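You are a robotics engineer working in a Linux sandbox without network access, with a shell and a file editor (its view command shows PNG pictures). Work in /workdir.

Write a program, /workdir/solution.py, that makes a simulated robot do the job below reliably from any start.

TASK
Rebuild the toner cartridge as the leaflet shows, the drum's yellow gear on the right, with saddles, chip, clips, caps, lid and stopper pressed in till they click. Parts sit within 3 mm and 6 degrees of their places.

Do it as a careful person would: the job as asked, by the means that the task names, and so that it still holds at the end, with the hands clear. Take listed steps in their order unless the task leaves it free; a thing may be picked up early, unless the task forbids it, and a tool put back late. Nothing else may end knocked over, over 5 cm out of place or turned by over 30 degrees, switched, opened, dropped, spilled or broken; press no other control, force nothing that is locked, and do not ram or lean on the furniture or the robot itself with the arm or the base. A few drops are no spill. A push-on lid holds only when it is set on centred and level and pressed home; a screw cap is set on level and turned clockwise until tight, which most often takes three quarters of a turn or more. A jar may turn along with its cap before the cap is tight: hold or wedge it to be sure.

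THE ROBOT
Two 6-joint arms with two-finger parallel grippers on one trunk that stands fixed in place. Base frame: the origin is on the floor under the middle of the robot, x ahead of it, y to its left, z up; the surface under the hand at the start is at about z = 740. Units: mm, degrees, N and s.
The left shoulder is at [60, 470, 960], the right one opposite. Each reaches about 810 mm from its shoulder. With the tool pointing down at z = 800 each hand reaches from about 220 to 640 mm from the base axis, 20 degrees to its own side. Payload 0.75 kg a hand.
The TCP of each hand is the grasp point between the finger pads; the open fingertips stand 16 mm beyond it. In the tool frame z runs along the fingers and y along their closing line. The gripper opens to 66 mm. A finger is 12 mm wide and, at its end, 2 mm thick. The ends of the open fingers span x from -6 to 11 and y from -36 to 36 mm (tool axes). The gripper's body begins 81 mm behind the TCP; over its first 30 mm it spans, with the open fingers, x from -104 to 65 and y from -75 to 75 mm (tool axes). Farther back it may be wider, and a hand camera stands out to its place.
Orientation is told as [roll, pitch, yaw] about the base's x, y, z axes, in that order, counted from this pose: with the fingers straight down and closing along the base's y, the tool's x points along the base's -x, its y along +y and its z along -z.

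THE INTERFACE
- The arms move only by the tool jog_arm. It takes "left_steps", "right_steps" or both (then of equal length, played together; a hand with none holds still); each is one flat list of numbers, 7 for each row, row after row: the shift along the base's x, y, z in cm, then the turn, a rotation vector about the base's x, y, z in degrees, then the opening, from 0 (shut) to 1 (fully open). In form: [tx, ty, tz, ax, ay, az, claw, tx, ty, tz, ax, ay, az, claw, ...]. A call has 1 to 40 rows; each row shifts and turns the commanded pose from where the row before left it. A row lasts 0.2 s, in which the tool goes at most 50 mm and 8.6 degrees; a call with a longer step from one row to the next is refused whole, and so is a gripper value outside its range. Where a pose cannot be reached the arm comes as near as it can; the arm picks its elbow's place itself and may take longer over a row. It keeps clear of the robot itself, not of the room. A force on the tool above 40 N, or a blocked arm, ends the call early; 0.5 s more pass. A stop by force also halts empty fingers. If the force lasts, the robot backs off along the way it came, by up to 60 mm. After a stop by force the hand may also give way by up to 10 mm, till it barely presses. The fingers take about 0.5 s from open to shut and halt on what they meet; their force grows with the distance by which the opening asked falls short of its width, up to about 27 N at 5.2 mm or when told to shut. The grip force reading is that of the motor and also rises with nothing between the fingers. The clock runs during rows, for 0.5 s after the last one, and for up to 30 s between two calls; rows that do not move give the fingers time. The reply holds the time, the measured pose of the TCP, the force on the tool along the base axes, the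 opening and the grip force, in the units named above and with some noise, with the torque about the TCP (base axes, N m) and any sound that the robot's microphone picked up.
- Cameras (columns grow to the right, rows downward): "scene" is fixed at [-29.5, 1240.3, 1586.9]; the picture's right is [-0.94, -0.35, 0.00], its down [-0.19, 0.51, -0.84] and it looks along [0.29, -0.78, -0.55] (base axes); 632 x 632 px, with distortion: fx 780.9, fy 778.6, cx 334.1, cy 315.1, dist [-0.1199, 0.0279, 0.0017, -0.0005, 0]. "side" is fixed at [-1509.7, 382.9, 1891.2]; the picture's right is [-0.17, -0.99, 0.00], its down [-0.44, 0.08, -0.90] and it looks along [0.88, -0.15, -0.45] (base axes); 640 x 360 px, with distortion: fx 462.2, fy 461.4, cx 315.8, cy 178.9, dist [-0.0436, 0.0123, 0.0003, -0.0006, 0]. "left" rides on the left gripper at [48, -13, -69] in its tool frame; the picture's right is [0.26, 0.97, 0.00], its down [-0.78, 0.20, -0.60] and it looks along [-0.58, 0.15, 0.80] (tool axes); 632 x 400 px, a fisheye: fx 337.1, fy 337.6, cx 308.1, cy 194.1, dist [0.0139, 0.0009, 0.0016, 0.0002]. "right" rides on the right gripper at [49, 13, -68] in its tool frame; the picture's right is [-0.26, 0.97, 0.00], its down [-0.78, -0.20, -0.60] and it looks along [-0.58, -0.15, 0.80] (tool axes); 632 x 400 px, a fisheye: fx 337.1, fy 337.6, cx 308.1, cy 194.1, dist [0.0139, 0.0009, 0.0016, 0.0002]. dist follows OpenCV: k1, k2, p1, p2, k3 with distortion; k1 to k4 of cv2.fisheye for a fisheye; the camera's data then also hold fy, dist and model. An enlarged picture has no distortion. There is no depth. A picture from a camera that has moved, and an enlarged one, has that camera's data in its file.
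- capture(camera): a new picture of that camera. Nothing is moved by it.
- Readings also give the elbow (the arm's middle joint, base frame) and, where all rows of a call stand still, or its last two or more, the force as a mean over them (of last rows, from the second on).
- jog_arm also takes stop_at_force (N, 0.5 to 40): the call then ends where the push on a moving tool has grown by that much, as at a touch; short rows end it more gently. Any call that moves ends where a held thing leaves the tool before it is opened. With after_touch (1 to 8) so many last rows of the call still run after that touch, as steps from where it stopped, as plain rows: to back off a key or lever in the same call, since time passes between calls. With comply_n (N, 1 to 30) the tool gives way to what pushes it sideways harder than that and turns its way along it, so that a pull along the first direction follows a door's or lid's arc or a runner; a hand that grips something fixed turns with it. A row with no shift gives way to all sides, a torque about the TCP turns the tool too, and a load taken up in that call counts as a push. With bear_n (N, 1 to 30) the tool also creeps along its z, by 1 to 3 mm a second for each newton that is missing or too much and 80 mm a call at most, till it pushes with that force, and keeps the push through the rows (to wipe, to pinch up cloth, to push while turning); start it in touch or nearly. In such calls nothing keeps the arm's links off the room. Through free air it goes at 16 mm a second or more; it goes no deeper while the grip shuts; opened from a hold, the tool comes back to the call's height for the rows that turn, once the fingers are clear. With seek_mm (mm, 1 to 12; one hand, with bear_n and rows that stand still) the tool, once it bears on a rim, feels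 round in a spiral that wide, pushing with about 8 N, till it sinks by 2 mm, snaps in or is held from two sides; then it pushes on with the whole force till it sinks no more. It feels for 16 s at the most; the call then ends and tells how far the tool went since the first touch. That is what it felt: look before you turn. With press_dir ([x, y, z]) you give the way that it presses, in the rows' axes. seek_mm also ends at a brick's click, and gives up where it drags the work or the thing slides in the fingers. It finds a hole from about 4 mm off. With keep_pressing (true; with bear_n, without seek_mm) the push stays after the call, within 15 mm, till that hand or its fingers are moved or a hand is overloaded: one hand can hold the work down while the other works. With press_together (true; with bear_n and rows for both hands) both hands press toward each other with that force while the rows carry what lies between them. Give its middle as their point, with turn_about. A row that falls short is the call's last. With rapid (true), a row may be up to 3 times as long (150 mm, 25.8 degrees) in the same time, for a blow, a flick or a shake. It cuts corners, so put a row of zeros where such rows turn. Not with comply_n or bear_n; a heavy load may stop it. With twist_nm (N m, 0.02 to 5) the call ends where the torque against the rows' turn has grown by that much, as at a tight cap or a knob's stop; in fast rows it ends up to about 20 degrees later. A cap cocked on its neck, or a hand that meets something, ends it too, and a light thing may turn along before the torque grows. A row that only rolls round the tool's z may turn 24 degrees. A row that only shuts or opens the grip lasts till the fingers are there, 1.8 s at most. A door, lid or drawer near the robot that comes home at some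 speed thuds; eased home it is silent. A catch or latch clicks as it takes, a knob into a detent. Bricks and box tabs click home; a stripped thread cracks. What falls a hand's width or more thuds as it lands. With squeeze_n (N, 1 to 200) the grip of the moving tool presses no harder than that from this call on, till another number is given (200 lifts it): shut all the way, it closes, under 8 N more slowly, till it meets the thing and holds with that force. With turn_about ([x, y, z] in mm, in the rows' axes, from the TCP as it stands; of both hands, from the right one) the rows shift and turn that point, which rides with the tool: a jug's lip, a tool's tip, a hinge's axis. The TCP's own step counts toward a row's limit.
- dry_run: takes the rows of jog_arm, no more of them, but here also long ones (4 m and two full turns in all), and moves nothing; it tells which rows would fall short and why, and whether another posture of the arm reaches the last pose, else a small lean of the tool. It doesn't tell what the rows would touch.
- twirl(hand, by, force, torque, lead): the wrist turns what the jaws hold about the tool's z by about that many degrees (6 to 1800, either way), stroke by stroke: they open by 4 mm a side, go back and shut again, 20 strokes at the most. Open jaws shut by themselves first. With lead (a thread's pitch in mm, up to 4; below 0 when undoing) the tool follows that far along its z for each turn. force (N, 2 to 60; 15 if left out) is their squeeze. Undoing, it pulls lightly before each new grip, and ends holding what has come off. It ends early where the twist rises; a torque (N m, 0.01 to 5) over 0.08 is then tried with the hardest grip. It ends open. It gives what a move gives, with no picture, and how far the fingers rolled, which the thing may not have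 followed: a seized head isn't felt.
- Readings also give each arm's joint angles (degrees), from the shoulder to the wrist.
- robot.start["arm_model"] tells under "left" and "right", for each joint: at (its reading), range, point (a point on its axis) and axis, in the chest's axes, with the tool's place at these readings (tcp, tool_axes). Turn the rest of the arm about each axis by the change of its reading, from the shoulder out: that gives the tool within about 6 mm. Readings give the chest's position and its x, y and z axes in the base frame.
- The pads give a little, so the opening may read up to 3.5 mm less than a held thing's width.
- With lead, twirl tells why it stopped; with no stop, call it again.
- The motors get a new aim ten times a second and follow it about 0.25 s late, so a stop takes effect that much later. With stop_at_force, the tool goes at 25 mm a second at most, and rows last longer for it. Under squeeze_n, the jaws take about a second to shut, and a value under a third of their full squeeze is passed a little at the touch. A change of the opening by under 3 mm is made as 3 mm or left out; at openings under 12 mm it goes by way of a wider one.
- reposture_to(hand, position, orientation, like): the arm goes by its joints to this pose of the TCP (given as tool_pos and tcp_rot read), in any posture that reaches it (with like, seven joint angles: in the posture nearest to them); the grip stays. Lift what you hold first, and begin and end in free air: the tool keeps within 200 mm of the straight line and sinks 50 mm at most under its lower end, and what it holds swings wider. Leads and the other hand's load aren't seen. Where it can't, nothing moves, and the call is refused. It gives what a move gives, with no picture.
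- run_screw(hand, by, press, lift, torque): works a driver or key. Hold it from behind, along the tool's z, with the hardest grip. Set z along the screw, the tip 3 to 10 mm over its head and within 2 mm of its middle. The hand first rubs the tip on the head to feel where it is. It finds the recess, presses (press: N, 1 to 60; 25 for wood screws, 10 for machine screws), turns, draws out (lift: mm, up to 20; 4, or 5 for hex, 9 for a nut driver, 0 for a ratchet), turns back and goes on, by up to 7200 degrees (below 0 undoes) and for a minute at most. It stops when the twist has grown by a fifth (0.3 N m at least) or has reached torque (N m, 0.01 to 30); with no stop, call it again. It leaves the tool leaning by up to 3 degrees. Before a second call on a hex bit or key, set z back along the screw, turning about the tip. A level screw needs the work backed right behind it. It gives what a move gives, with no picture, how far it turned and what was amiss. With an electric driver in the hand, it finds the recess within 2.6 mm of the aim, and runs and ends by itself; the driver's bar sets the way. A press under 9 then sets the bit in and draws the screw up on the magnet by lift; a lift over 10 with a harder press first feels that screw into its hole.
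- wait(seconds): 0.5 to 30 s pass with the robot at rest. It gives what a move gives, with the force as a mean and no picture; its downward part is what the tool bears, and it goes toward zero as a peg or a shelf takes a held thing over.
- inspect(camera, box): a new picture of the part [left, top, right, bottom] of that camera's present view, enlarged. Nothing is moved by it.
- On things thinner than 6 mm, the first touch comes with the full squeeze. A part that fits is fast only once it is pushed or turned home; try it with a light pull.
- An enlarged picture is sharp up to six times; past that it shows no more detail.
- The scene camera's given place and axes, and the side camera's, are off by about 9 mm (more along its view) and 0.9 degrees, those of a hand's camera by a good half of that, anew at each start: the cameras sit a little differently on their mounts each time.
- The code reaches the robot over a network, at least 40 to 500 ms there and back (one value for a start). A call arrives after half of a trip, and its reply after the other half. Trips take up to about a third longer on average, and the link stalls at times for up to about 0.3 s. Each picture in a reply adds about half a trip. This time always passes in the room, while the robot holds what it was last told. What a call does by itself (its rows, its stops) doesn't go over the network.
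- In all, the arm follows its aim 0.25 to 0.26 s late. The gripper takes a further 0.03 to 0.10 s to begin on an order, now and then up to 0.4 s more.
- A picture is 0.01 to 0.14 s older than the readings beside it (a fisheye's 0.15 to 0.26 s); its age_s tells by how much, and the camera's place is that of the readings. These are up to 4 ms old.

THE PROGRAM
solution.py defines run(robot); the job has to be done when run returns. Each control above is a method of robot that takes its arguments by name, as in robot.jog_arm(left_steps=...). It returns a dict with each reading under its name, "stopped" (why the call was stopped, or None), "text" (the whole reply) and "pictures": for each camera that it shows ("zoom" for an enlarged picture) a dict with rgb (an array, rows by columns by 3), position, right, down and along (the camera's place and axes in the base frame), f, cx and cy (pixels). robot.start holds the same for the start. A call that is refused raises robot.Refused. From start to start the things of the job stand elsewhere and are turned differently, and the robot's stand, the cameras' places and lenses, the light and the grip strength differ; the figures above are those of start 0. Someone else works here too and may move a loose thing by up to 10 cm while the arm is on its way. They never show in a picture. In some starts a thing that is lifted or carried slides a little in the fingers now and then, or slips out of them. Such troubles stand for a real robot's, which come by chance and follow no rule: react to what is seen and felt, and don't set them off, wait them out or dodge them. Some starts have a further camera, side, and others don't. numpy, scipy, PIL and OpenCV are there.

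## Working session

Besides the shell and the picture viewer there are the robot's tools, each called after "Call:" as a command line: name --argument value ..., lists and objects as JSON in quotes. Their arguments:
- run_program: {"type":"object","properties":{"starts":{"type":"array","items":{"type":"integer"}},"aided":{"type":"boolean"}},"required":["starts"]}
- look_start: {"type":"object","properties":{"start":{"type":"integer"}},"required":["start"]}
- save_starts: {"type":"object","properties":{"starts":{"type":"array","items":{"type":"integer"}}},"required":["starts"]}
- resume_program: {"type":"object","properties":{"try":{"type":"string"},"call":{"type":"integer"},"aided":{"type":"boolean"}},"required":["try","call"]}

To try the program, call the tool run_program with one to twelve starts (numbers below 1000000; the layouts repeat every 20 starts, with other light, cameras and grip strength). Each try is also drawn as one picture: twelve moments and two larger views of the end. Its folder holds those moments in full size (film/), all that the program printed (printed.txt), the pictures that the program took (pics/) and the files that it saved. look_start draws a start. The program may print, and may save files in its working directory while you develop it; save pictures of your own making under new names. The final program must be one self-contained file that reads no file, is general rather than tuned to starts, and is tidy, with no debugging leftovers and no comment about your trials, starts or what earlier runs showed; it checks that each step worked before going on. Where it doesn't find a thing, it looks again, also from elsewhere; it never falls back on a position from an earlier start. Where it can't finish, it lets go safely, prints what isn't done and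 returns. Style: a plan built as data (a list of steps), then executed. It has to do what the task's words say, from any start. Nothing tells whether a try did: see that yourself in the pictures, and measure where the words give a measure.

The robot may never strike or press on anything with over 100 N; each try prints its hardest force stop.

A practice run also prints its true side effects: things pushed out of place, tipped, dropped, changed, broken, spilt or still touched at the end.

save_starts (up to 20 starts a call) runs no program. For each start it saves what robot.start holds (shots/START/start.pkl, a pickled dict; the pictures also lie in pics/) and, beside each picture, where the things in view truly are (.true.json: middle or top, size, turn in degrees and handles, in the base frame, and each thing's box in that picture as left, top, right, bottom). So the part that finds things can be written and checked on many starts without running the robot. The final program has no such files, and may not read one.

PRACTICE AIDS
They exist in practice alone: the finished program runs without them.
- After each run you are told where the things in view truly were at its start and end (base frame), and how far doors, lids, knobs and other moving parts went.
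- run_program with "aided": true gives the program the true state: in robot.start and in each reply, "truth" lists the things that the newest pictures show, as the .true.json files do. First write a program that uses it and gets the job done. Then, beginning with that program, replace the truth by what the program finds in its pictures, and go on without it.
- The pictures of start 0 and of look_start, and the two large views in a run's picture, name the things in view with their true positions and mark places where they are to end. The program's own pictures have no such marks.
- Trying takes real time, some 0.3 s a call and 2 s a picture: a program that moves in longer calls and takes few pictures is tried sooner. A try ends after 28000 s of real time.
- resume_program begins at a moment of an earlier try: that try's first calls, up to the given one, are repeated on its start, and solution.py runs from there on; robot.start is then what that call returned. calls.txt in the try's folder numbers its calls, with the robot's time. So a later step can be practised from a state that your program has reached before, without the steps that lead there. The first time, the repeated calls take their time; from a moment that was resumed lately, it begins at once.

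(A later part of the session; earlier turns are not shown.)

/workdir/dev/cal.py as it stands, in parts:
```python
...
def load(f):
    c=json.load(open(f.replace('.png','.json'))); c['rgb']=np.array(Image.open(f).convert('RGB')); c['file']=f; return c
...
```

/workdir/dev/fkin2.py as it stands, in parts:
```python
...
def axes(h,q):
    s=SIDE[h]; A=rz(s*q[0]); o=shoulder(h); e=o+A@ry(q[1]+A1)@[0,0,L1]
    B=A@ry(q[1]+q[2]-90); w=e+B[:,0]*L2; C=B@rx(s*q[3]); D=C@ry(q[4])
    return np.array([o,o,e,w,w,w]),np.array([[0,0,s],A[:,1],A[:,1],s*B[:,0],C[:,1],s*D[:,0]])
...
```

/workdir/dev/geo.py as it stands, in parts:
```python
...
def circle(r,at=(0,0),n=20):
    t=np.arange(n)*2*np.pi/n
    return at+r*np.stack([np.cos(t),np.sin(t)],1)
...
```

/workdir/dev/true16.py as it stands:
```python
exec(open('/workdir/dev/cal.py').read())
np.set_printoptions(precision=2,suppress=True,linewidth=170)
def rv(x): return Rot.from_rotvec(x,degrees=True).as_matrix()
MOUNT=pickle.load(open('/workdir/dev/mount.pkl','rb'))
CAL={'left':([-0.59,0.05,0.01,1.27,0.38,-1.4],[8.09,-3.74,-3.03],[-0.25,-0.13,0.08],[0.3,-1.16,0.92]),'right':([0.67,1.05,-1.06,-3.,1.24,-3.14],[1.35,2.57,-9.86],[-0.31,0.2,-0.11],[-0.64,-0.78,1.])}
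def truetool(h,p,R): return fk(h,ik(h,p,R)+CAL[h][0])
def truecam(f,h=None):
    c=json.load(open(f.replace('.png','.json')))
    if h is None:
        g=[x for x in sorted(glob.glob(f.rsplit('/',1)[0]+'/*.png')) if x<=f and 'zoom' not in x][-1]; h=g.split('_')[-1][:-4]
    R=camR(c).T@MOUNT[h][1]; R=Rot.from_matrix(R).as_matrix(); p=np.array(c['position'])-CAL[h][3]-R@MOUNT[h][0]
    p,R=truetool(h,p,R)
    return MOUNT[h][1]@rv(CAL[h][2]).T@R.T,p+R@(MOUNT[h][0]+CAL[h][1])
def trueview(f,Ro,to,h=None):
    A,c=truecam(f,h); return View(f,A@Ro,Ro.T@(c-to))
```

View /workdir/dev/m.png

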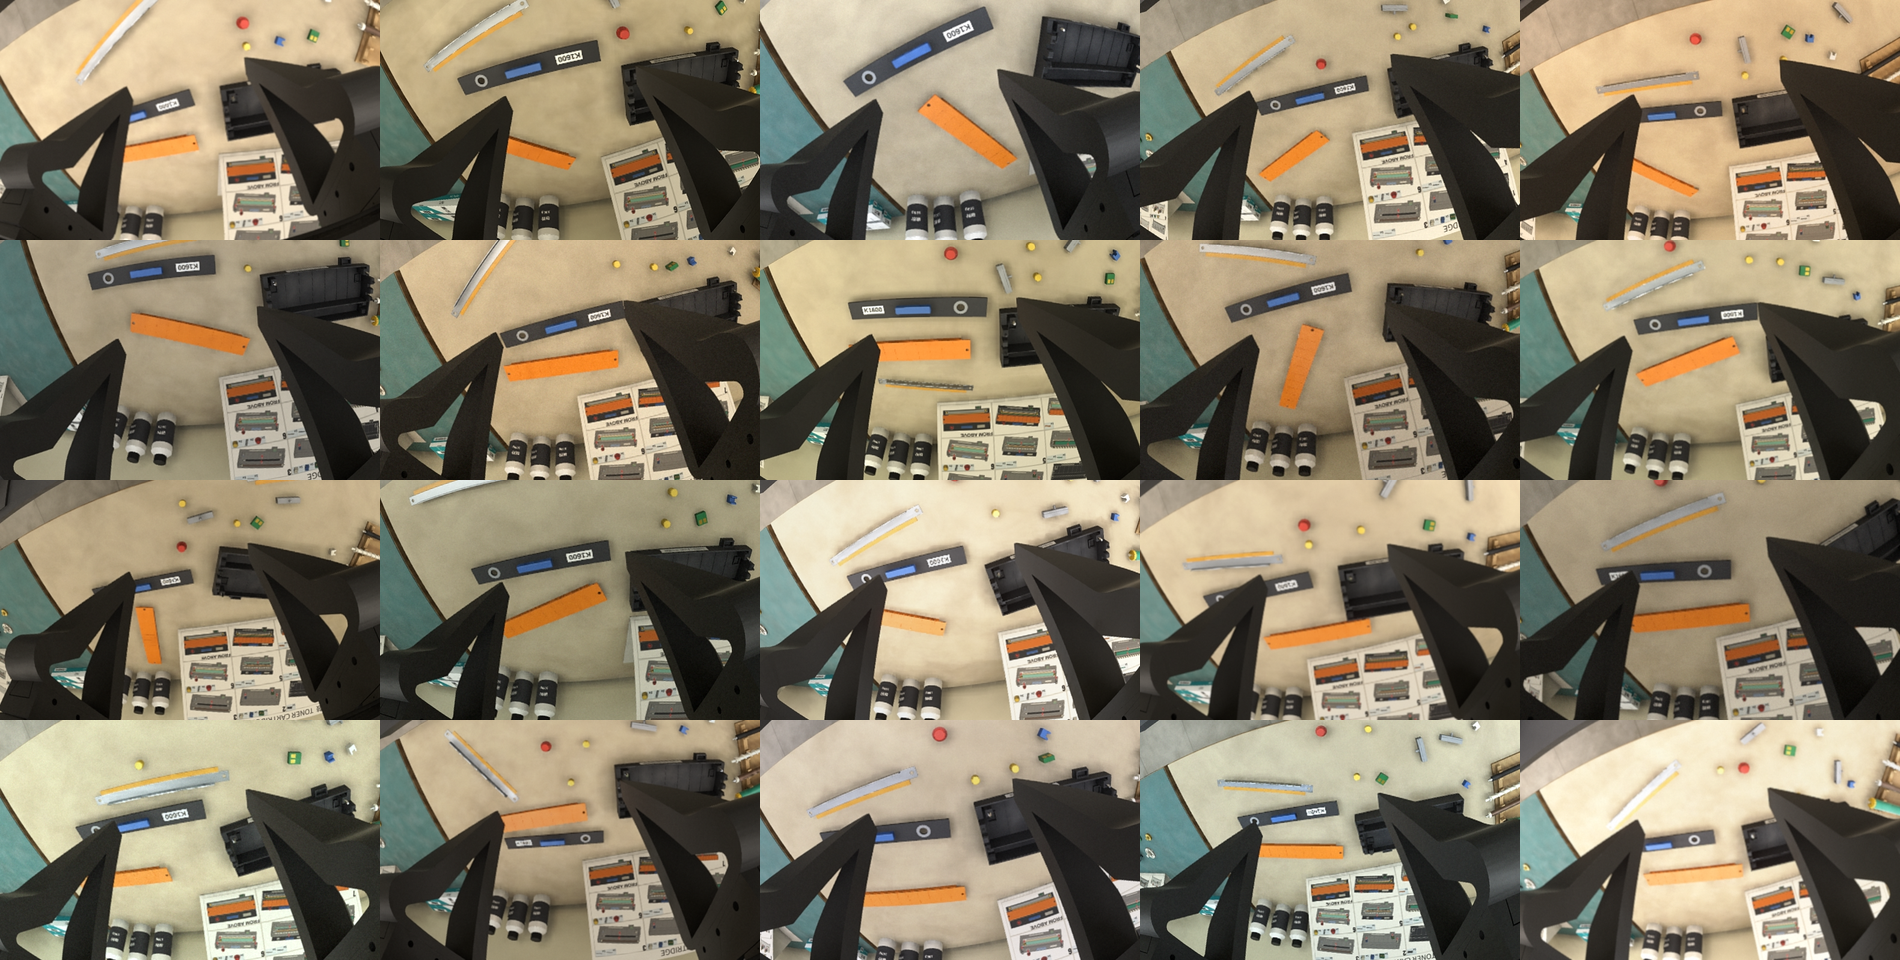

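```bash
mkdir -p /workdir/dev/src; cd /workdir; python3 -c "
import pickle
s=pickle.load(open('shots/3/start.pkl','rb')); m=s['arm_model']['left']; print(m if not isinstance(m,dict) else {k:v for k,v in m.items()}); print(s.keys()); p=s['pictures']['left']; print({k:v for k,v in p.items() if k!='rgb'})"
cat > dev/src/10_geometry.py <<'EOF'
import cv2
import numpy as np
from scipy.optimize import least_squares
from scipy.spatial.transform import Rotation

TABLE = 740.0
X, Y, Z = np.eye(3)


class Trouble(Exception):
    """A step did not work out; it may be tried again."""


# ---------------------------------------------------------------- poses (4 x 4, mm and degrees)

def unit(v):
    return v / np.maximum(np.linalg.norm(v, axis=-1, keepdims=True), 1e-12)


def shift(*v):
    T = np.eye(4)
    T[:3, 3] = np.ravel(v)
    return T


def turn(vector):
    T = np.eye(4)
    T[:3, :3] = cv2.Rodrigues(np.radians(np.asarray(vector, float)))[0]
    return T


def inv(T):
    return np.linalg.inv(T)


def apply(T, points):
    return np.asarray(points, float) @ T[:3, :3].T + T[:3, 3]


def nudge(T, step):
    """T shifted by step[:3] and turned about its own origin by step[3:], along the outer axes."""
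    moved = turn(step[3:]) @ T
    moved[:3, 3] = T[:3, 3] + step[:3]
    return moved


def step_between(A, B):
    """The step that nudges A onto B."""
    return np.r_[B[:3, 3] - A[:3, 3], Rotation.from_matrix(B[:3, :3] @ A[:3, :3].T).as_rotvec(degrees=True)]


def heading(v):
    return np.degrees(np.arctan2(v[1], v[0]))

EOF
cat > dev/src/40_arm.py <<'EOF'

# ---------------------------------------------------------------- the arms

UPPER_ARM, FOREARM, HAND = np.hypot(300, 60), 300.0, 199.5
CRANK = np.degrees(np.arctan2(60, 300))
LOWEST = np.array([-120, -95, 30, -150, 15, -165])
HIGHEST = np.array([120, 66, 170, 150, 118, 165])
SAG = np.array([0, -1.5, -0.3, 0, -0.15, 0])
STICTION = np.array([0.24, 0.72, 0.3, 0.12, 0.1, 0.22])
FULL_GAP = 66.0


class Arm:
    """One arm. Joint angles are true ones (readings plus offset) unless they are named otherwise."""

    def __init__(self, robot, hand):
        self.robot, self.hand = robot, hand
        self.side = 1.0 if hand == 'right' else -1.0
        self.shoulder = np.array([60, -470 * self.side, 960.0])
        self.mount = shift(47.8, 12.67 * self.side, -69.45) @ turn(Z * (90 + 14.9 * self.side)) @ turn(X * -36.67)
        self.offset = np.zeros(6)
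        self.lead = SAG.copy()
        self.opening = FULL_GAP
        self.note(robot.start)

    def note(self, reply):
        tool = np.eye(4)
        tool[:3, :3] = Rotation.from_euler('xyz', reply[self.hand + '_tcp_rot'], degrees=True).as_matrix() * [-1, 1, -1]
        tool[:3, 3] = reply[self.hand + '_tool_pos']
        self.reading = self.solve(tool)
        self.gap = reply[self.hand + '_finger_gap']
        self.reply = reply

    @property
    def angles(self):
        return self.reading + self.offset

    @property
    def tool(self):
        return self.forward(self.angles)

    def frames(self, q):
        """The poses of the upper arm at the shoulder, the forearm at the elbow, the wrist and the tool."""
        upper = shift(self.shoulder) @ turn(Z * self.side * q[0]) @ turn(Y * (q[1] + CRANK))
        fore = upper @ shift(0, 0, UPPER_ARM) @ turn(Y * (q[2] - CRANK - 90))
        wrist = fore @ shift(FOREARM, 0, 0) @ turn(X * self.side * q[3]) @ turn(Y * q[4]) @ turn(X * self.side * q[5])
        return upper, fore, wrist, wrist @ shift(HAND, 0, 0) @ turn(Y * 90)

    def forward(self, q):
        return self.frames(q)[3]

    def solve(self, T):
        """Joint angles for one tool pose or a stack of them; the elbow is straight where it is too far."""
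        x, z = T[..., :3, 0], T[..., :3, 2]
        w = T[..., :3, 3] - HAND * z - self.shoulder
        d = np.minimum(np.linalg.norm(w, axis=-1), UPPER_ARM + FOREARM - 1e-6)
        swing = np.arctan2(w[..., 1], w[..., 0])
        inner = np.arccos(np.clip((UPPER_ARM ** 2 + d * d - FOREARM ** 2) / (2 * UPPER_ARM * d), -1, 1))
        lift = np.arctan2(np.hypot(w[..., 0], w[..., 1]), w[..., 2]) - inner
        bend = np.arccos(np.clip((d * d - UPPER_ARM ** 2 - FOREARM ** 2) / (2 * UPPER_ARM * FOREARM), -1, 1))
        fore = np.stack([np.sin(lift + bend) * np.cos(swing), np.sin(lift + bend) * np.sin(swing),
                         np.cos(lift + bend)], -1)
        across = np.stack([-np.sin(swing), np.cos(swing), 0 * swing], -1)
        roll = np.arctan2((z * across).sum(-1), -(z * np.cross(fore, across)).sum(-1))
        pitch = np.arccos(np.clip((z * fore).sum(-1), -1, 1))
        spin = np.arctan2((fore * np.cross(z, x)).sum(-1), -(fore * x).sum(-1))
        q = np.degrees(np.stack([swing, lift, bend, roll, pitch, spin], -1))
        return q * [self.side, 1, 1, self.side, 1, self.side] + [0, -CRANK, CRANK, 0, 0, 0]

    def strain(self, T):
        """How awkward tool poses are for this arm; infinite where they cannot be reached."""
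        q = self.solve(T)
        room = np.minimum(q - LOWEST, HIGHEST - q)
        cost = (np.maximum(1 - room / [20, 10, 30, 40, 20, 20], 0) ** 2).sum(-1) + (q[..., 3] / 120) ** 2
        return np.where(room.min(-1) >= 0, cost, np.inf)

    def line(self, start, goal, pace=12.0):
        """Joint angles along a straight line that starts and ends gently; pace in mm a row."""
        step = step_between(start, goal)
        length = max(np.linalg.norm(step[:3]), np.linalg.norm(step[3:]) * 5)
        return [self.solve(nudge(start, step * s)) for s in eased(length / pace)]

    def sweep(self, start, goal, pace=30.0):
        """Joint angles that change evenly, starting and ending gently."""
        d = np.abs(goal - start)
        length = max(10 * np.hypot(d[0], d[1] + d[2] / 2) + 4 * (d[3] + d[4]), 5 * np.hypot(d[1:5].sum(), d[0] + d[5]))
        return [start + (goal - start) * s for s in eased(length / pace)]

    def follow(self, path, rest=2, **options):
        """Play joint angles as rows, each joint led by as much as it sags and sticks."""
        before = self.reading
        at, lead, aims = self.angles, self.lead, [self.forward(self.reading + self.lead)]
        for q in path:
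            way = np.sign(q - at) * (np.abs(q - at) > 0.045)
            edge = SAG + way * STICTION
            lead = np.where(way > 0, np.maximum(lead, edge), np.where(way < 0, np.minimum(lead, edge), lead))
            at = np.where(way != 0, q, at)
            aims.append(self.forward(at - self.offset + lead))
        rows = []
        for a, b in zip(aims, aims[1:]):
            step = step_between(a, b)
            count = int(max(np.linalg.norm(step[:3]) / 48, np.linalg.norm(step[3:]) / 8.3)) + 1
            rows += [step / count] * count
        stopped = self.play(rows + [np.zeros(6)] * rest, **options)
        went = self.reading - before
        lead = at - self.offset + lead - self.reading
        free = (np.abs(went) > 0.06) & (np.sign(went) == np.sign(lead - SAG)) | (np.abs(went) > 3)
        self.lead = np.where(free, SAG + np.sign(went) * STICTION, lead)
        if stopped:
            self.lead = SAG.copy()
        return stopped

    def play(self, rows, **options):
        """Send rows (mm and degrees); returns why they were cut short, if they were."""
        claw = float(np.clip(self.opening / FULL_GAP, 0, 1))
        for k in range(0, len(rows), 40):
            flat = [float(v) for row in rows[k:k + 40] for v in (*row[:3] / 10, *row[3:], claw)]
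            self.note(self.robot.jog_arm(**{self.hand + '_steps': flat}, **options))
            if self.reply['stopped']:
                return self.reply['stopped']


def eased(rows):
    count = int(rows * 1.5) + 2
    return (1 - np.cos(np.pi * np.arange(1, count + 1) / count)) / 2

EOF
cat > dev/t3.py <<'EOF'
import pickle
def run(robot):
    np.set_printoptions(precision=2,suppress=True,linewidth=170)
    log=open('log.txt','w'); rng=np.random.default_rng(1)
    a=Arm(robot,'right'); P=lambda *s:print(*s,file=log,flush=True)
    P(a.reading,robot.start['right_joint angles'],a.mount)
    down=turn(Y*180)
    for k in range(10):
        while True:
            T=shift(rng.uniform(260,400),rng.uniform(-200,50),rng.uniform(840,860))@turn(np.r_[rng.uniform(-25,25,2),0])@turn(Z*rng.uniform(-120,120))@down
            if a.strain(T)<1.5: break
        up=shift(0,0,40)@T
        a.follow(a.sweep(a.angles,a.solve(up))+a.line(up,T)); P('goal',a.solve(T))
        for i in range(5):
            P('   ',step_between(T,a.tool)[:3],a.angles-a.solve(T),a.lead-SAG)
            if i<4: a.follow(a.sweep(a.angles,a.solve(T),pace=2))
        G=shift(0,0,-8)@T; a.follow(a.line(a.tool,shift(0,0,-8)@a.tool,pace=2)); P('  down 8',step_between(G,a.tool)[:3])
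    T=shift(330,-330,800)@down; a.follow(a.sweep(a.angles,a.solve(shift(0,0,60)@T))+a.line(shift(0,0,60)@T,T)); a.opening=0; a.follow([],rest=4); P(a.reply['text'])
    short=lambda r:'\n'.join(l for l in r['text'].split('\n') if not l.startswith(('left','chest','right_elb','right_joint')))
    for opt in (dict(stop_at_force=6),dict(stop_at_force=15),{}):
        s=a.follow(a.line(a.tool,shift(0,0,-60)@T,pace=4),**opt); P('STOP',opt,s,short(a.reply))
        a.note(robot.wait(seconds=1)); P(short(a.reply))
        G=shift(0,0,30)@a.tool; a.follow(a.line(a.tool,G)); P('up30 err',step_between(G,a.tool))
    for opt in (dict(bear_n=10),dict(bear_n=25)):
        a.follow(a.line(a.tool,shift(0,0,-38)@T)); P('start',a.tool[:3,3])
        s=a.play([np.zeros(6)]*10,**opt); P('BEAR',opt,s,short(a.reply))
        a.note(robot.wait(seconds=1)); P(short(a.reply))
        G=shift(0,0,30)@a.tool; a.follow(a.line(a.tool,G)); P('up30 err',step_between(G,a.tool))
EOF
cat dev/src/10_geometry.py dev/src/40_arm.py dev/t3.py > solution.py
python3 - <<'EOF'
exec(open('/workdir/dev/true16.py').read()); fk0=fk
exec(open('/workdir/solution.py').read())
class R: start=pickle.load(open('/workdir/shots/3/start.pkl','rb'))
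for h in('left','right'):
    a=Arm(R,h); print(a.reading,R.start[h+'_joint angles']); q=np.array([10,20,70,-40,60,130.]); print(a.solve(a.forward(q)),a.forward(q)[:3,3]-fk0(h,q)[0],np.abs(a.forward(q)[:3,:3]-fk0(h,q)[1]).max()); print(a.mount[:3,:3].T-MOUNT[h][1])
EOF
```

```text
{'at': [52.02, 17.29, 0.0, 76.09, 0.02, 87.9, 51.74], 'range': [[-175.0, 175.0], [-104.0, 70.0], [0.0, 0.0], [2.0, 178.0], [-175.0, 175.0], [-105.0, 126.0], [-175.0, 175.0]], 'point': [[60.0, 470.0, -48.1], [60.0, 470.0, 0.0], [60.0, 470.0, 0.0], [149.9, 354.9, 268.7], [272.7, 197.5, 256.9], [334.1, 118.8, 251.0], [332.7, 120.6, 146.3]], 'axis': [[0.0, 0.0, -1.0], [0.7883, 0.6153, 0.0], [0.0, 0.0, 0.0], [0.7883, 0.6153, 0.0], [-0.6142, 0.7869, 0.0591], [0.7883, 0.6153, -0.0004], [0.0141, -0.0174, 0.9998]], 'slides': [False, False, False, False, False, False, False], 'tcp': [331.4, 122.3, 51.3], 'tool_axes': [[-0.9999, 0.0041, 0.0134], [0.0044, 0.9998, 0.0173], [-0.0133, 0.0174, -0.9998]]}
dict_keys(['stopped', 'text', 'time_s', 'left_tool_pos', 'left_tcp_rot', 'left_contact_force', 'left_ft_torque', 'left_finger_gap', 'left_grip_force', 'left_joint angles', 'left_elbow', 'right_tool_pos', 'right_tcp_rot', 'right_contact_force', 'right_ft_torque', 'right_finger_gap', 'right_grip_force', 'right_joint angles', 'right_elbow', 'chest position', 'chest axes', 'pictures', 'arm_model'])
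{'position': array([ 284.8,  110. , 1082.4]), 'right': array([-0.2494,  0.9682,  0.02  ]), 'down': array([0.7846, 0.1899, 0.5902]), 'along': array([ 0.5676,  0.1629, -0.807 ]), 'f': 337.1, 'cx': 308.1, 'cy': 194.1, 'fy': 337.6, 'dist': array([0.0139, 0.0009, 0.0016, 0.0002]), 'model': 'fisheye', 'age_s': 0.215}
[52.02 17.17 76.32  0.01 87.79 51.81] [52.0, 17.3, 0.0, 76.1, 0.0, 87.9, 51.7]
[ 10.  20.  70. -40.  60. 130.] [-0.29 -0.23  0.33] 4.440892098500626e-16
[[ 0. -0. -0.]
 [ 0.  0. -0.]
 [ 0.  0. -0.]]
[39.44  3.01 82.51 -0.05 95.68 39.33] [39.4, 3.1, 0.0, 82.3, 0.0, 95.8, 39.3]
[ 10.  20.  70. -40.  60. 130.] [-0.29  0.23  0.33] 4.440892098500626e-16
[[ 0.  0. -0.]
 [-0.  0. -0.]
 [-0.  0. -0.]]
```

```bash
cd /workdir; sed -i 's/300.0, 199.5/300.0, 199.75/' dev/src/40_arm.py; cat dev/src/10_geometry.py dev/src/40_arm.py dev/t3.py > solution.py
```

```text
(no output)
```

Call:
run_program --starts '[16]' --aided true

```text
start 16: the program ran to its end; ended at 483 s after 107 calls; force stops 2, the hardest at 53 N; side effects: none; picture: runs/013_start16/film.png
truly, at the start (base frame, mm): cartridge shell middle [452.0, 20.0, 763.0], turned -91.0 degrees; charge roller middle [311.0, 276.0, 762.0], turned -71.0 degrees; toner auger middle [360.0, 292.0, 763.0], turned -71.0 degrees; developer roller middle [409.0, 309.0, 763.0], turned -71.0 degrees; imaging drum middle [459.0, 326.0, 768.0], turned -71.0 degrees; drum wiper middle [341.0, -397.0, 746.0], turned 29.0 degrees; drum cover middle [503.0, -320.0, 745.0], turned -90.0 degrees; white roller saddle middle [307.0, 114.0, 746.0], turned 85.0 degrees; wiper clip middle [423.0, -208.0, 746.0], turned 97.0 degrees; bearing cap middle [318.0, -42.0, 746.0], turned 168.0 degrees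; blue roller saddle middle [332.0, 46.0, 746.0], turned -117.0 degrees; wiper clip middle [345.0, -162.0, 746.0], turned 109.0 degrees; bearing cap middle [258.0, -93.0, 750.0], turned -28.0 degrees; counter chip middle [262.0, -16.0, 744.0], turned 178.0 degrees; hopper lid middle [574.0, -284.0, 750.0], turned 87.0 degrees; hopper stopper middle [335.0, -242.0, 750.0], turned -112.0 degrees
truly, at the end (base frame, mm): cartridge shell middle [452.0, 20.0, 763.0], turned -91.0 degrees; charge roller middle [311.0, 276.0, 762.0], turned -71.0 degrees; toner auger middle [360.0, 292.0, 763.0], turned -71.0 degrees; developer roller middle [409.0, 309.0, 763.0], turned -71.0 degrees; imaging drum middle [459.0, 326.0, 768.0], turned -71.0 degrees; drum wiper middle [341.0, -397.0, 746.0], turned 29.0 degrees; drum cover middle [503.0, -320.0, 745.0], turned -90.0 degrees; white roller saddle middle [307.0, 114.0, 746.0], turned 85.0 degrees; wiper clip middle [423.0, -208.0, 746.0], turned 97.0 degrees; bearing cap middle [318.0, -42.0, 746.0], turned 168.0 degrees; blue roller saddle middle [332.0, 46.0, 746.0], turned -117.0 degrees; wiper clip middle [345.0, -162.0, 746.0], turned 109.0 degrees; bearing cap middle [258.0, -93.0, 750.0], turned -28.0 degrees; counter chip middle [262.0, -16.0, 744.0], turned 178.0 degrees; hopper lid middle [574.0, -284.0, 750.0], turned 87.0 degrees; hopper stopper middle [335.0, -242.0, 750.0], turned -112.0 degrees
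```

```bash
cd /workdir; tail -n +5 runs/013*/log.txt | grep -v "time_s\|torque\|grip_force\|finger_gap"
```

```text
goal [60.95 36.88 80.73  4.18 38.27 76.62]
    [-1.76  2.68 -2.38] [ 0.13  0.79 -1.13  0.62  1.02 -0.5 ] [ 0.24  0.72  1.43  0.12 -0.1   0.22]
    [ 2.54 -1.72 -1.68] [-0.34  0.13  0.11  0.18 -0.17 -0.9 ] [ 0.13 -0.72  0.3  -0.12  0.08  1.08]
    [ 3.14 -2.12 -0.98] [-0.31  0.04  0.13 -0.31 -0.15  0.16] [ 0.53 -0.72 -0.39  0.23  0.22  0.22]
    [ 0.24 -0.42  0.52] [ 0.03 -0.08  0.03 -0.36  0.07  0.24] [ 0.24 -0.72 -0.3   0.55  0.1  -0.46]
    [-0.76  2.38  1.42] [ 0.07 -0.07  0.02  0.59 -0.52 -0.5 ] [ 0.21  0.78 -0.29 -0.04  0.43  0.07]
  down 8 [-0.06  3.78  1.92]
goal [ 51.56  55.44  44.44  -4.79 106.5   42.12]
    [ 5.32 -1.3   2.41] [-0.5  -0.27 -0.17 -0.19 -0.39 -0.36] [-0.24  0.72 -0.3  -0.12  0.1  -0.22]
    [-5.78  1.3  -4.29] [ 0.45  0.14  0.74  0.46 -0.19  0.51] [-0.23  0.72 -0.44 -0.35  0.1  -0.29]
    [-4.28  1.5   0.21] [ 0.42  0.09 -0.05  0.2   0.52  0.55] [-0.66 -0.77 -0.3  -0.12 -0.44 -0.85]
    [-0.88 -0.1  -2.69] [ 0.04 -0.01  0.54  0.1  -0.5   0.25] [-0.24 -0.72 -0.25 -0.12  0.08 -0.22]
    [-1.18 -1.2  -1.79] [ 0.   -0.1   0.64  0.06 -0.23  0.13] [-0.2  -0.72 -0.9  -0.18  0.1  -0.22]
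  down 8 [-1.88 -3.7  -3.79]
goal [ 68.88  38.77  74.96 -20.13  63.17 100.81]
    [ 58.44 -77.61  -1.36] [-13.74  12.93 -23.29  12.19  34.35 -46.96] [ 0.24 -0.72  0.3  -0.12 -0.1   0.22]
    [ 10.44 -17.11  -6.06] [-3.2  -0.02  0.44  4.5   1.32 -8.56] [ 0.24 -0.72  0.3  -0.12 -0.1   0.22]
    [-0.46 -0.21  2.74] [ 0.01 -0.27 -0.09  0.16  0.38  0.15] [ 0.24 -0.72 -0.3  -0.12 -0.1   0.22]
    [-0.36  0.79 -1.96] [ 0.04  0.27 -0.11  0.07 -0.16  0.18] [ 0.22  0.72  0.38 -0.12  0.1  -0.4 ]
    [-0.36 -0.81 -2.26] [ 0.    0.19  0.1   0.01 -0.01  0.11] [ 0.25 -0.72  0.3  -0.12  0.1  -0.22]
  down 8 [-0.46 -0.11 -0.36]
goal [ 58.84  24.82  96.52  -6.79  67.85 -53.47]
    [1.72 1.02 0.59] [-0.13 -0.21  0.15 -0.03 -0.67 -0.21] [-0.24 -0.72  0.3   0.12  0.1  -0.22]
    [ -0.98  -2.78 -11.21] [-0.1   1.41  0.26  0.01 -0.44  0.28] [ 0.33 -0.69 -0.55  0.09  0.1  -0.06]
    [-1.88 -2.18 -8.21] [ 0.12  1.21 -0.04 -0.09  0.25  0.2 ] [ 0.24 -0.72 -0.3   0.19 -0.15 -0.22]
    [ 0.42  0.12 -0.71] [ 0.04  0.15 -0.07 -0.19 -0.03  0.18] [-0.24 -0.72 -0.27  0.37 -0.1  -0.39]
    [0.42 0.32 0.99] [-0.17 -0.21  0.07  0.31 -0.19 -0.29] [-0.24 -0.72  0.3   0.12  0.07 -0.22]
  down 8 [1.02 0.62 0.09]
goal [ 60.51  50.47  52.34 -20.63  79.32 -48.03]
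    [-29.73 -31.3   23.28] [-0.57 -9.59 12.56  4.76 -0.43 -3.17] [ 0.24  0.72 -0.3  -0.12  0.1   0.22]
    [-29.53 -29.3   23.08] [-0.41 -9.04 11.64  4.61  0.13 -2.73] [ 0.24  0.72 -0.3  -0.12 -0.03  0.22]
    [-28.23 -27.9   21.58] [-0.41 -8.94 11.74  4.44 -0.58 -2.62] [  0.61   0.72 -12.01  -0.12   0.52   0.22]
    [-26.83 -27.5   20.28] [-0.38 -8.86 11.91  4.03 -1.11 -2.36] [  0.97   0.72 -23.89  -0.12   1.62   0.22]
    [-26.03 -26.7   20.28] [-0.41 -8.72 11.65  4.01 -1.13 -2.11] [ 1.37  0.72 -0.3  -4.12  2.75  0.22]
  down 8 [-22.23 -18.4   21.88]
goal [ 40.74  17.44 110.1   18.85  49.19 -71.39]
    [-0.15 -2.67 -2.67] [-2.22  0.7   0.39  5.14  0.94 -3.27] [-0.24 -0.72  0.3   0.12 -0.1  -0.22]
    [-1.85 -2.27 -6.17] [ 0.    0.8   0.09 -0.26  0.18  0.23] [ 0.24 -1.51 -0.3  -0.12 -0.1   0.22]
    [-1.35  0.13 -4.07] [ 0.16  0.69 -0.2  -0.12  0.21  0.08] [ 0.24 -0.72 -0.3   0.12 -0.29 -0.22]
    [-0.15  0.63  1.53] [ 0.06 -0.34  0.23  0.18 -0.33 -0.2 ] [-0.24 -0.72  0.3  -0.07  0.07  0.02]
    [-0.75 -0.57 -2.87] [-0.    0.31  0.17  0.09 -0.21 -0.23] [-0.24  0.72 -0.3  -0.12  0.1   0.44]
  down 8 [ 0.15  0.23 -1.97]
goal [ 64.28  42.89  67.79  -3.05  92.13 -19.85]
    [2.26 2.45 0.91] [-0.22  0.26 -0.8   0.21  0.1  -0.29] [ 0.24  0.72 -0.3  -0.12  0.1   0.22]
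    [-0.54 -2.75 -3.09] [-0.12 -0.05  0.82  0.07 -0.43 -0.07] [ 0.24 -0.72 -0.55 -0.12  0.33  0.22]
    [-1.74 -2.85 -3.29] [ 0.08  0.11  0.67 -0.08 -0.08  0.15] [ 0.24  0.72 -0.3  -0.12  0.1   0.22]
    [-1.34 -0.75 -0.59] [ 0.13 -0.17  0.46 -0.04 -0.23  0.12] [-0.35 -0.72 -0.3   0.14  0.3  -0.34]
    [-0.04  0.15  0.11] [ 0.01 -0.16  0.22  0.01 -0.28 -0.03] [-0.24  0.87 -0.3   0.08  0.58 -0.22]
  down 8 [1.66 2.85 1.41]
goal [ 49.48  24.6   95.67   0.84  59.72 -11.67]
    [1.59 0.68 0.7 ] [-0.08 -0.02 -0.12 -0.04 -0.23 -0.04] [-0.24 -0.72  0.3   0.12 -0.1   0.22]
    [-0.71 -1.32 -1.9 ] [-0.05  0.15  0.17  0.03  0.04 -0.14] [ 0.27 -0.89  0.3   0.12  0.1   0.32]
    [-1.21 -0.82 -1.4 ] [ 0.09  0.15  0.05 -0.11  0.24 -0.12] [ 0.24 -1.01 -0.3   0.26 -0.09  0.4 ]
    [ 0.09 -0.12 -0.8 ] [-0.04  0.22 -0.19  0.05  0.24 -0.13] [-0.24 -1.2  -0.3   0.12 -0.3   0.54]
    [ 1.59 -0.52 -1.9 ] [-0.26  0.21  0.07  0.14 -0.4  -0.21] [-0.24 -1.39  0.3  -0.26  0.12  0.73]
  down 8 [  0.89  -2.12 -13.  ]
goal [ 68.46  29.35  91.1  -13.59  41.19   4.7 ]
    [ -6.81   2.19 -11.27] [ 0.71  1.5  -0.5   0.36  0.22 -0.14] [ 0.24  0.72 -0.3  -0.12 -0.1   0.22]
    [ 1.79 -6.31 -3.87] [-0.44 -0.03  0.67  0.1   0.3   0.1 ] [ 0.23 -0.72 -0.41 -0.12 -0.36  0.22]
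    [ 3.09 -4.11 -1.37] [-0.4  -0.2   0.66 -0.41 -0.29 -0.04] [ 0.62 -0.72 -1.03  0.32 -0.1  -0.22]
    [ 0.09 -3.11 -3.17] [-0.15  0.13  0.31  0.12  0.21  0.1 ] [ 0.24  0.72 -0.3   0.12 -0.12 -0.36]
    [-0.21  0.39  0.33] [-0.01  0.04 -0.19  0.26  0.2  -0.44] [ 0.24 -0.72 -0.3  -0.34 -0.3   0.12]
  down 8 [-0.11  1.39  0.93]
goal [ 38.35  16.28 114.17  31.1   57.52  26.26]
    [2.41 0.01 0.9 ] [-0.28 -0.05 -0.13  0.14 -0.12 -0.26] [-0.24 -0.72  0.3   0.12  0.1   0.22]
    [-1.79 -2.39 -9.9 ] [ 0.04  1.5   0.02 -0.34 -0.14 -0.27] [ 0.24 -0.79  0.3   0.24  0.2   0.46]
    [-2.89 -0.79 -7.5 ] [ 0.16  1.12  0.16  0.14 -0.15 -0.11] [ 0.24 -0.72  0.3   0.12  0.31  0.22]
    [ 0.51 -0.29  0.5 ] [ 0.01 -0.13 -0.   -0.22 -0.07  0.08] [-0.24 -0.72 -0.3   0.13  0.1   0.22]
    [ 0.21 -0.69 -1.7 ] [-0.01  0.2   0.03 -0.2  -0.15  0.04] [-0.22  0.72 -0.33  0.32  0.23 -0.24]
  down 8 [ 1.21 -0.59 -1.5 ]
left_tool_pos: [341.5, 88.8, 980.5]
left_tcp_rot: [0.8, 0.6, -0.3]
left_contact_force: [-0.2, 1.0, 0.8]
left_mean force: [-0.52, 0.94, 0.12]
left_joint angles: [53.5, 24.5, 0.0, 70.9, 0.1, 85.7, 53.2]
left_elbow: [166.0, 326.0, 1208.2]
right_tool_pos: [330.7, -331.0, 800.1]
right_tcp_rot: [0.0, 0.0, -0.6]
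right_contact_force: [0.1, -0.2, 2.1]
right_mean force: [0.68, 0.14, 2.29]
right_joint angles: [27.2, 12.7, 0.0, 130.3, 0.0, 37.0, 27.8]
right_elbow: [171.1, -413.1, 1239.0]
right joints allow a turn about the tool's z of: [140.0, -200.0]
chest position: [0.0, -0.0, 960.0]
chest axes: [[1.0, 0.0, 0.0], [0.0, 1.0, 0.0], [0.0, 0.0, 1.0]]
head pan, tilt: [0.1, 55.5]
right_tool_pos: [326.1, -331.5, 756.2]
right_tcp_rot: [-0.7, 1.4, -0.3]
right_contact_force: [-0.2, -0.4, 0.0]
right joints allow a turn about the tool's z of: [150.0, -200.0]
head pan, tilt: [0.1, 55.5]
stopped in row 16 (right hand): the force on the tool changed by as much as was asked; the commanded pose now lies on the row's line, as far along as the tool got
right_tool_pos: [324.9, -332.0, 756.1]
right_tcp_rot: [-0.9, 1.7, -0.3]
right_contact_force: [2.6, 0.8, -0.7]
right_mean force: [1.59, 0.5, -0.51]
head pan, tilt: [0.1, 55.5]
up30 err [-1.6 -0.6  1.   0.1  0.2  0.3]
right_tool_pos: [323.3, -332.7, 755.9]
right_tcp_rot: [-0.7, 1.3, 0.3]
right_contact_force: [1.4, 1.4, 3.1]
right joints allow a turn about the tool's z of: [150.0, -200.0]
head pan, tilt: [0.1, 55.5]
stopped in row 13 (right hand): the force on the tool changed by as much as was asked; the commanded pose now lies on the row's line, as far along as the tool got
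right_tool_pos: [323.3, -332.7, 756.0]
right_tcp_rot: [-0.7, 1.3, 0.3]
right_contact_force: [2.0, 2.5, 1.6]
right_mean force: [2.55, 1.73, 1.58]
head pan, tilt: [0.1, 55.5]
up30 err [-0.5   0.1   0.6   0.3  -0.2  -0.11]
right_tool_pos: [323.2, -334.0, 756.1]
right_tcp_rot: [-1.4, 1.6, 1.2]
right_contact_force: [-1.8, -0.7, 7.0]
right joints allow a turn about the tool's z of: [140.0, -200.0]
head pan, tilt: [0.1, 55.5]
stops so far: 1, the hardest at 53 N
stopped in row 15 (right hand): the force on the tool passed its limit at 53 N (the readings are from after the stop); the commanded pose is now the measured one
right_tool_pos: [323.2, -334.1, 756.2]
right_tcp_rot: [-1.2, 1.7, 0.6]
right_contact_force: [2.9, 1.1, 0.7]
right_mean force: [2.81, 1.01, 0.47]
head pan, tilt: [0.1, 55.5]
stops so far: 1, the hardest at 53 N
up30 err [ 0.5   1.4   0.9   0.6  -0.5  -0.52]
start [ 326.8 -331.7  759.2]
right_tool_pos: [326.7, -331.6, 756.1]
right_tcp_rot: [-0.5, 1.1, 0.0]
right_contact_force: [-8.8, -3.9, 19.1]
right_mean force: [-6.67, -2.78, 13.46]
right joints allow a turn about the tool's z of: [140.0, -200.0]
head pan, tilt: [0.1, 55.5]
stops so far: 1, the hardest at 53 N
right_tool_pos: [326.7, -331.6, 756.0]
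right_tcp_rot: [-0.5, 1.1, 0.0]
right_contact_force: [-9.0, -3.3, 19.9]
right_mean force: [-8.66, -3.58, 19.71]
head pan, tilt: [0.1, 55.5]
stops so far: 1, the hardest at 53 N
up30 err [ 1.3 -0.  -2.1  0.1 -0.5 -0.3]
start [ 330.6 -330.6  760.2]
right_tool_pos: [330.4, -330.6, 756.1]
right_tcp_rot: [0.0, -0.2, -0.1]
right_contact_force: [1.0, -0.4, 6.1]
right_mean force: [-2.64, -1.37, 16.25]
right joints allow a turn about the tool's z of: [140.0, -200.0]
head pan, tilt: [0.1, 55.5]
stops so far: 2, the hardest at 53 N
stopped in row 5 (right hand): the force on the tool passed its limit at 42 N (the readings are from after the stop); the commanded pose is now the measured one
right_tool_pos: [330.4, -330.7, 756.1]
right_tcp_rot: [0.0, -0.2, -0.1]
right_contact_force: [0.2, -0.3, 4.5]
right_mean force: [0.19, -0.01, 4.67]
head pan, tilt: [0.1, 55.5]
stops so far: 2, the hardest at 53 N
up30 err [ 2.6  1.1  4.7  0.4 -0.8 -0.2]
```

```bash
cd /workdir; cat > dev/t4.py <<'EOF'
import pickle
def run(robot):
    down=turn(Y*180); data=[]
    l=Arm(robot,'left'); l.follow(l.sweep(l.angles,l.solve(shift(280,470,980)@down)))
    a=Arm(robot,'right'); cmd=a.reading.copy()
    def to(q,rest=2,n=1):
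        nonlocal cmd
        A=[a.forward(cmd+(q-cmd)*k/n) for k in range(n+1)]
        s=a.play([step_between(u,v) for u,v in zip(A,A[1:])]+[np.zeros(6)]*rest); cmd=q
        if s: print(s)
    for T in (shift(340,-30,830)@turn(X*10)@turn(Z*-40)@down,shift(330,-300,830)@turn(Z*60)@down):
        q0=a.solve(T); to(q0+[0,-8,0,0,0,0],n=35); to(q0,n=10); rec=[]
        for k in [*range(1,12),*range(10,-12,-1),*range(-10,8)]:
            to(q0+k*np.array([.08,.16,.12,.08,.08,.08])); rec.append(np.r_[cmd-q0,a.reading-q0,j6(a.reply['right_joint angles'])-q0,a.reply['time_s']])
        for k in range(6):
            a.note(robot.wait(seconds=2)); rec.append(np.r_[cmd-q0,a.reading-q0,j6(a.reply['right_joint angles'])-q0,a.reply['time_s']])
        data.append(np.array(rec))
    pickle.dump(data,open('data.pkl','wb'))
def j6(a): return np.array([a[0],a[1],a[3],a[4],a[5],a[6]],float)
EOF
cat dev/src/10_geometry.py dev/src/40_arm.py dev/t4.py > solution.py; python3 -c "import matplotlib; print(matplotlib.__version__)"
```

```text
Traceback (most recent call last):
  File "<string>", line 1, in <module>
    import matplotlib; print(matplotlib.__version__)
    ^^^^^^^^^^^^^^^^^
ModuleNotFoundError: No module named 'matplotlib'
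```

Call:
run_program --starts '[16]' --aided true

```text
start 16: the program ran to its end; ended at 216 s after 120 calls; force stops 0; side effects: none; picture: runs/014_start16/film.png
truly, at the start (base frame, mm): cartridge shell middle [452.0, 20.0, 763.0], turned -91.0 degrees; charge roller middle [311.0, 276.0, 762.0], turned -71.0 degrees; toner auger middle [360.0, 292.0, 763.0], turned -71.0 degrees; developer roller middle [409.0, 309.0, 763.0], turned -71.0 degrees; imaging drum middle [459.0, 326.0, 768.0], turned -71.0 degrees; drum wiper middle [341.0, -397.0, 746.0], turned 29.0 degrees; drum cover middle [503.0, -320.0, 745.0], turned -90.0 degrees; white roller saddle middle [307.0, 114.0, 746.0], turned 85.0 degrees; wiper clip middle [423.0, -208.0, 746.0], turned 97.0 degrees; bearing cap middle [318.0, -42.0, 746.0], turned 168.0 degrees; blue roller saddle middle [332.0, 46.0, 746.0], turned -117.0 degrees; wiper clip middle [345.0, -162.0, 746.0], turned 109.0 degrees; bearing cap middle [258.0, -93.0, 750.0], turned -28.0 degrees; counter chip middle [262.0, -16.0, 744.0], turned 178.0 degrees; hopper lid middle [574.0, -284.0, 750.0], turned 87.0 degrees; hopper stopper middle [335.0, -242.0, 750.0], turned -112.0 degrees
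truly, at the end (base frame, mm): cartridge shell middle [452.0, 20.0, 763.0], turned -91.0 degrees; charge roller middle [311.0, 276.0, 762.0], turned -71.0 degrees; toner auger middle [360.0, 292.0, 763.0], turned -71.0 degrees; developer roller middle [409.0, 309.0, 763.0], turned -71.0 degrees; imaging drum middle [459.0, 326.0, 768.0], turned -71.0 degrees; drum wiper middle [341.0, -397.0, 746.0], turned 29.0 degrees; drum cover middle [503.0, -320.0, 745.0], turned -90.0 degrees; white roller saddle middle [307.0, 114.0, 746.0], turned 85.0 degrees; wiper clip middle [423.0, -208.0, 746.0], turned 97.0 degrees; bearing cap middle [318.0, -42.0, 746.0], turned 168.0 degrees; blue roller saddle middle [332.0, 46.0, 746.0], turned -117.0 degrees; wiper clip middle [345.0, -162.0, 746.0], turned 109.0 degrees; bearing cap middle [258.0, -93.0, 750.0], turned -28.0 degrees; counter chip middle [262.0, -16.0, 744.0], turned 178.0 degrees; hopper lid middle [574.0, -284.0, 750.0], turned 87.0 degrees; hopper stopper middle [335.0, -242.0, 750.0], turned -112.0 degrees
```

```bash
cd /workdir; cat > dev/plot.py <<'EOF'
import numpy as np,cv2
def plot(panels,cols=3,W=500,H=330,out='/workdir/dev/m.png'):
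    ims=[]
    for title,series in panels:
        im=np.full((H,W,3),255,'u1'); A=np.concatenate([np.asarray(s) for s in series]); lo,hi=A.min(0),A.max(0)+1e-9
        f=lambda s:((np.asarray(s)-lo)/(hi-lo)*[W-30,-(H-40)]+[15,H-15]).astype(int)
        for s,c in zip(series,[(200,0,0),(0,0,220),(0,150,0),(0,0,0),(200,0,200)]):
            cv2.polylines(im,[f(s)],False,c,1,cv2.LINE_AA)
            for p in f(s): cv2.circle(im,tuple(map(int,p)),2,c,-1)
        cv2.putText(im,f'{title} x[{lo[0]:.2f},{hi[0]:.2f}] y[{lo[1]:.2f},{hi[1]:.2f}]',(5,15),0,0.45,(0,0,0)); ims.append(im)
    while len(ims)%cols: ims.append(ims[0]*0)
    cv2.imwrite(out,np.concatenate([np.concatenate(ims[k:k+cols],1) for k in range(0,len(ims),cols)]))
EOF
python3 - <<'EOF'
exec(open('/workdir/dev/plot.py').read()); import pickle,glob
D=pickle.load(open(glob.glob('/workdir/runs/014*/data.pkl')[0],'rb'))
plot([(f'p{p} q{j+1}',[np.c_[np.arange(len(d)),d[:,j]],np.c_[np.arange(len(d)),d[:,6+j]],np.c_[np.arange(len(d)),d[:,12+j]]]) for p,d in enumerate(D) for j in range(6)],H=270)
print(np.diff(D[0][:,-1]).round(1)[:10])
EOF
```

```text
[1.4 1.4 1.5 1.4 1.4 1.5 1.4 1.4 1.5 1.4]
```

View /workdir/dev/m.png

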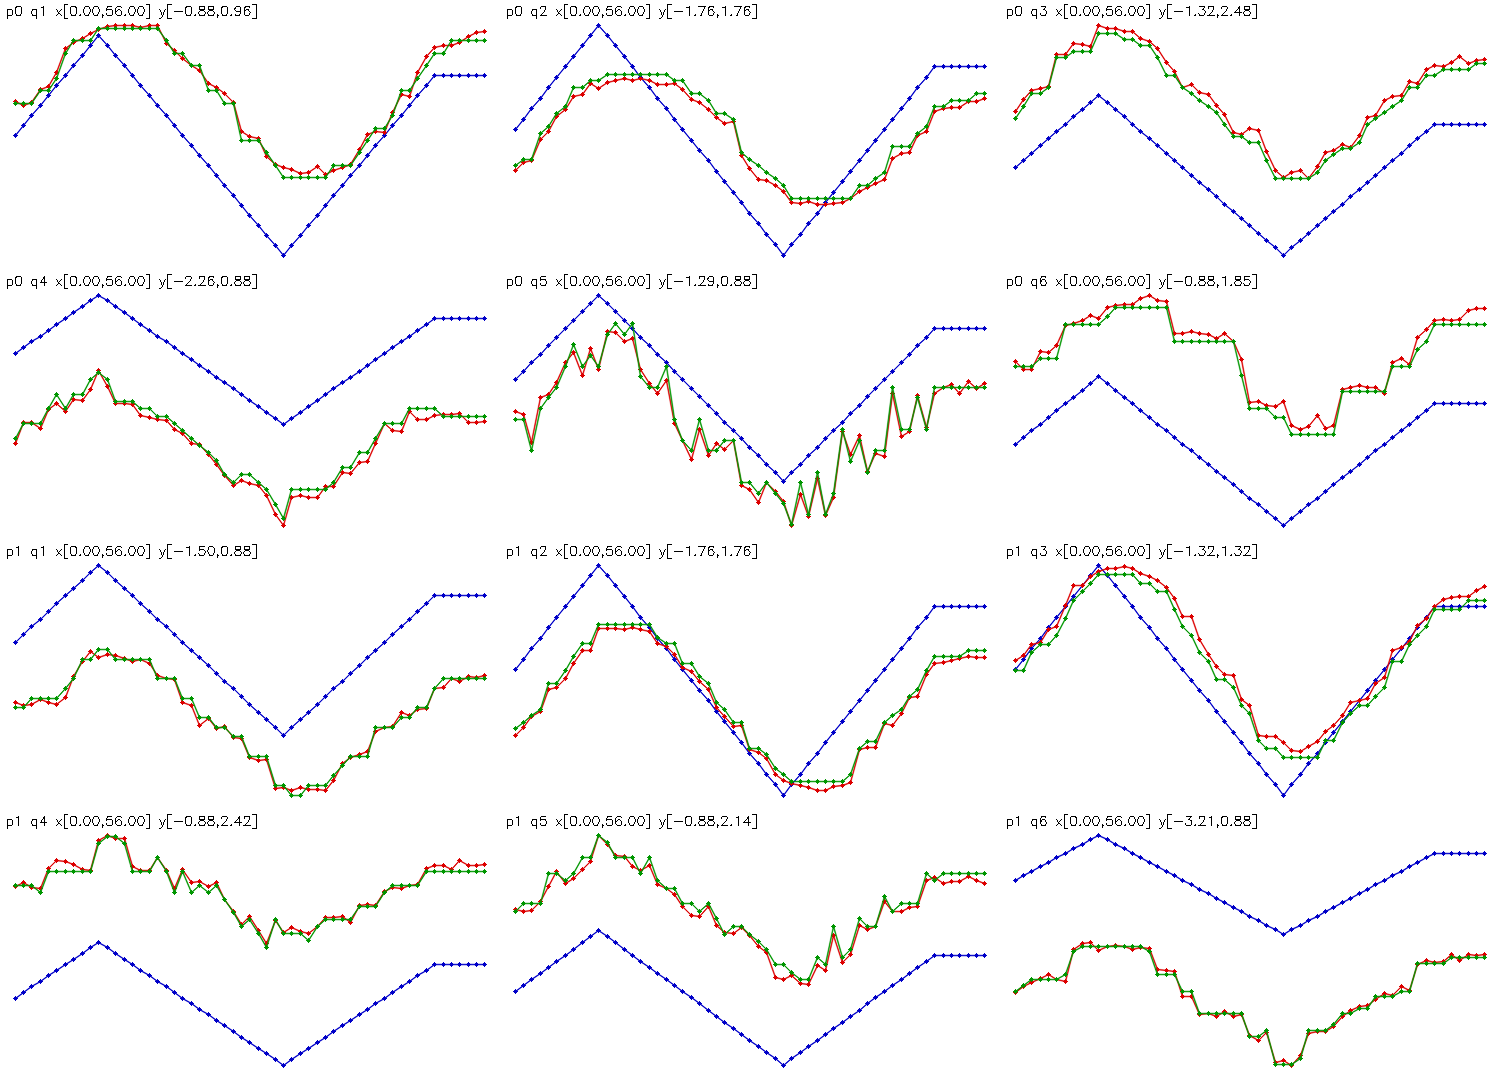

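```bash
cd /workdir; cat > dev/t4.py <<'EOF'
import pickle
def run(robot):
    down=turn(Y*180); data=[]
    l=Arm(robot,'left'); l.follow(l.sweep(l.angles,l.solve(shift(280,470,980)@down)))
    a=Arm(robot,'right'); T=shift(340,-30,830)@turn(X*10)@turn(Z*-40)@down
    a.follow(a.sweep(a.angles,a.solve(shift(0,0,60)@T))+a.line(shift(0,0,60)@T,T))
    def series(name,rows,n,**k):
        rec=[]
        for i in range(n):
            a.play([np.array(r,float) for r in rows],**k); rec.append(np.r_[step_between(T,a.tool),a.reading-a.solve(T)])
        data.append((name,np.array(rec)))
    z=[0]*6
    series('zero1',[z],8); series('zero4',[z]*4,8)
    series('down.5',[[0,0,-.5,0,0,0],z,z],20); series('up.5',[[0,0,.5,0,0,0]],30)
    series('x.3',[[.3,0,0,0,0,0],z,z],25); series('-x.3 slow',[[-.05,0,0,0,0,0]]*6,30)
    series('down2',[[0,0,-.5,0,0,0]]*4+[z,z],15)
    pickle.dump(data,open('data.pkl','wb'))
EOF
cat dev/src/10_geometry.py dev/src/40_arm.py dev/t4.py > solution.py
```

```text
(no output)
```

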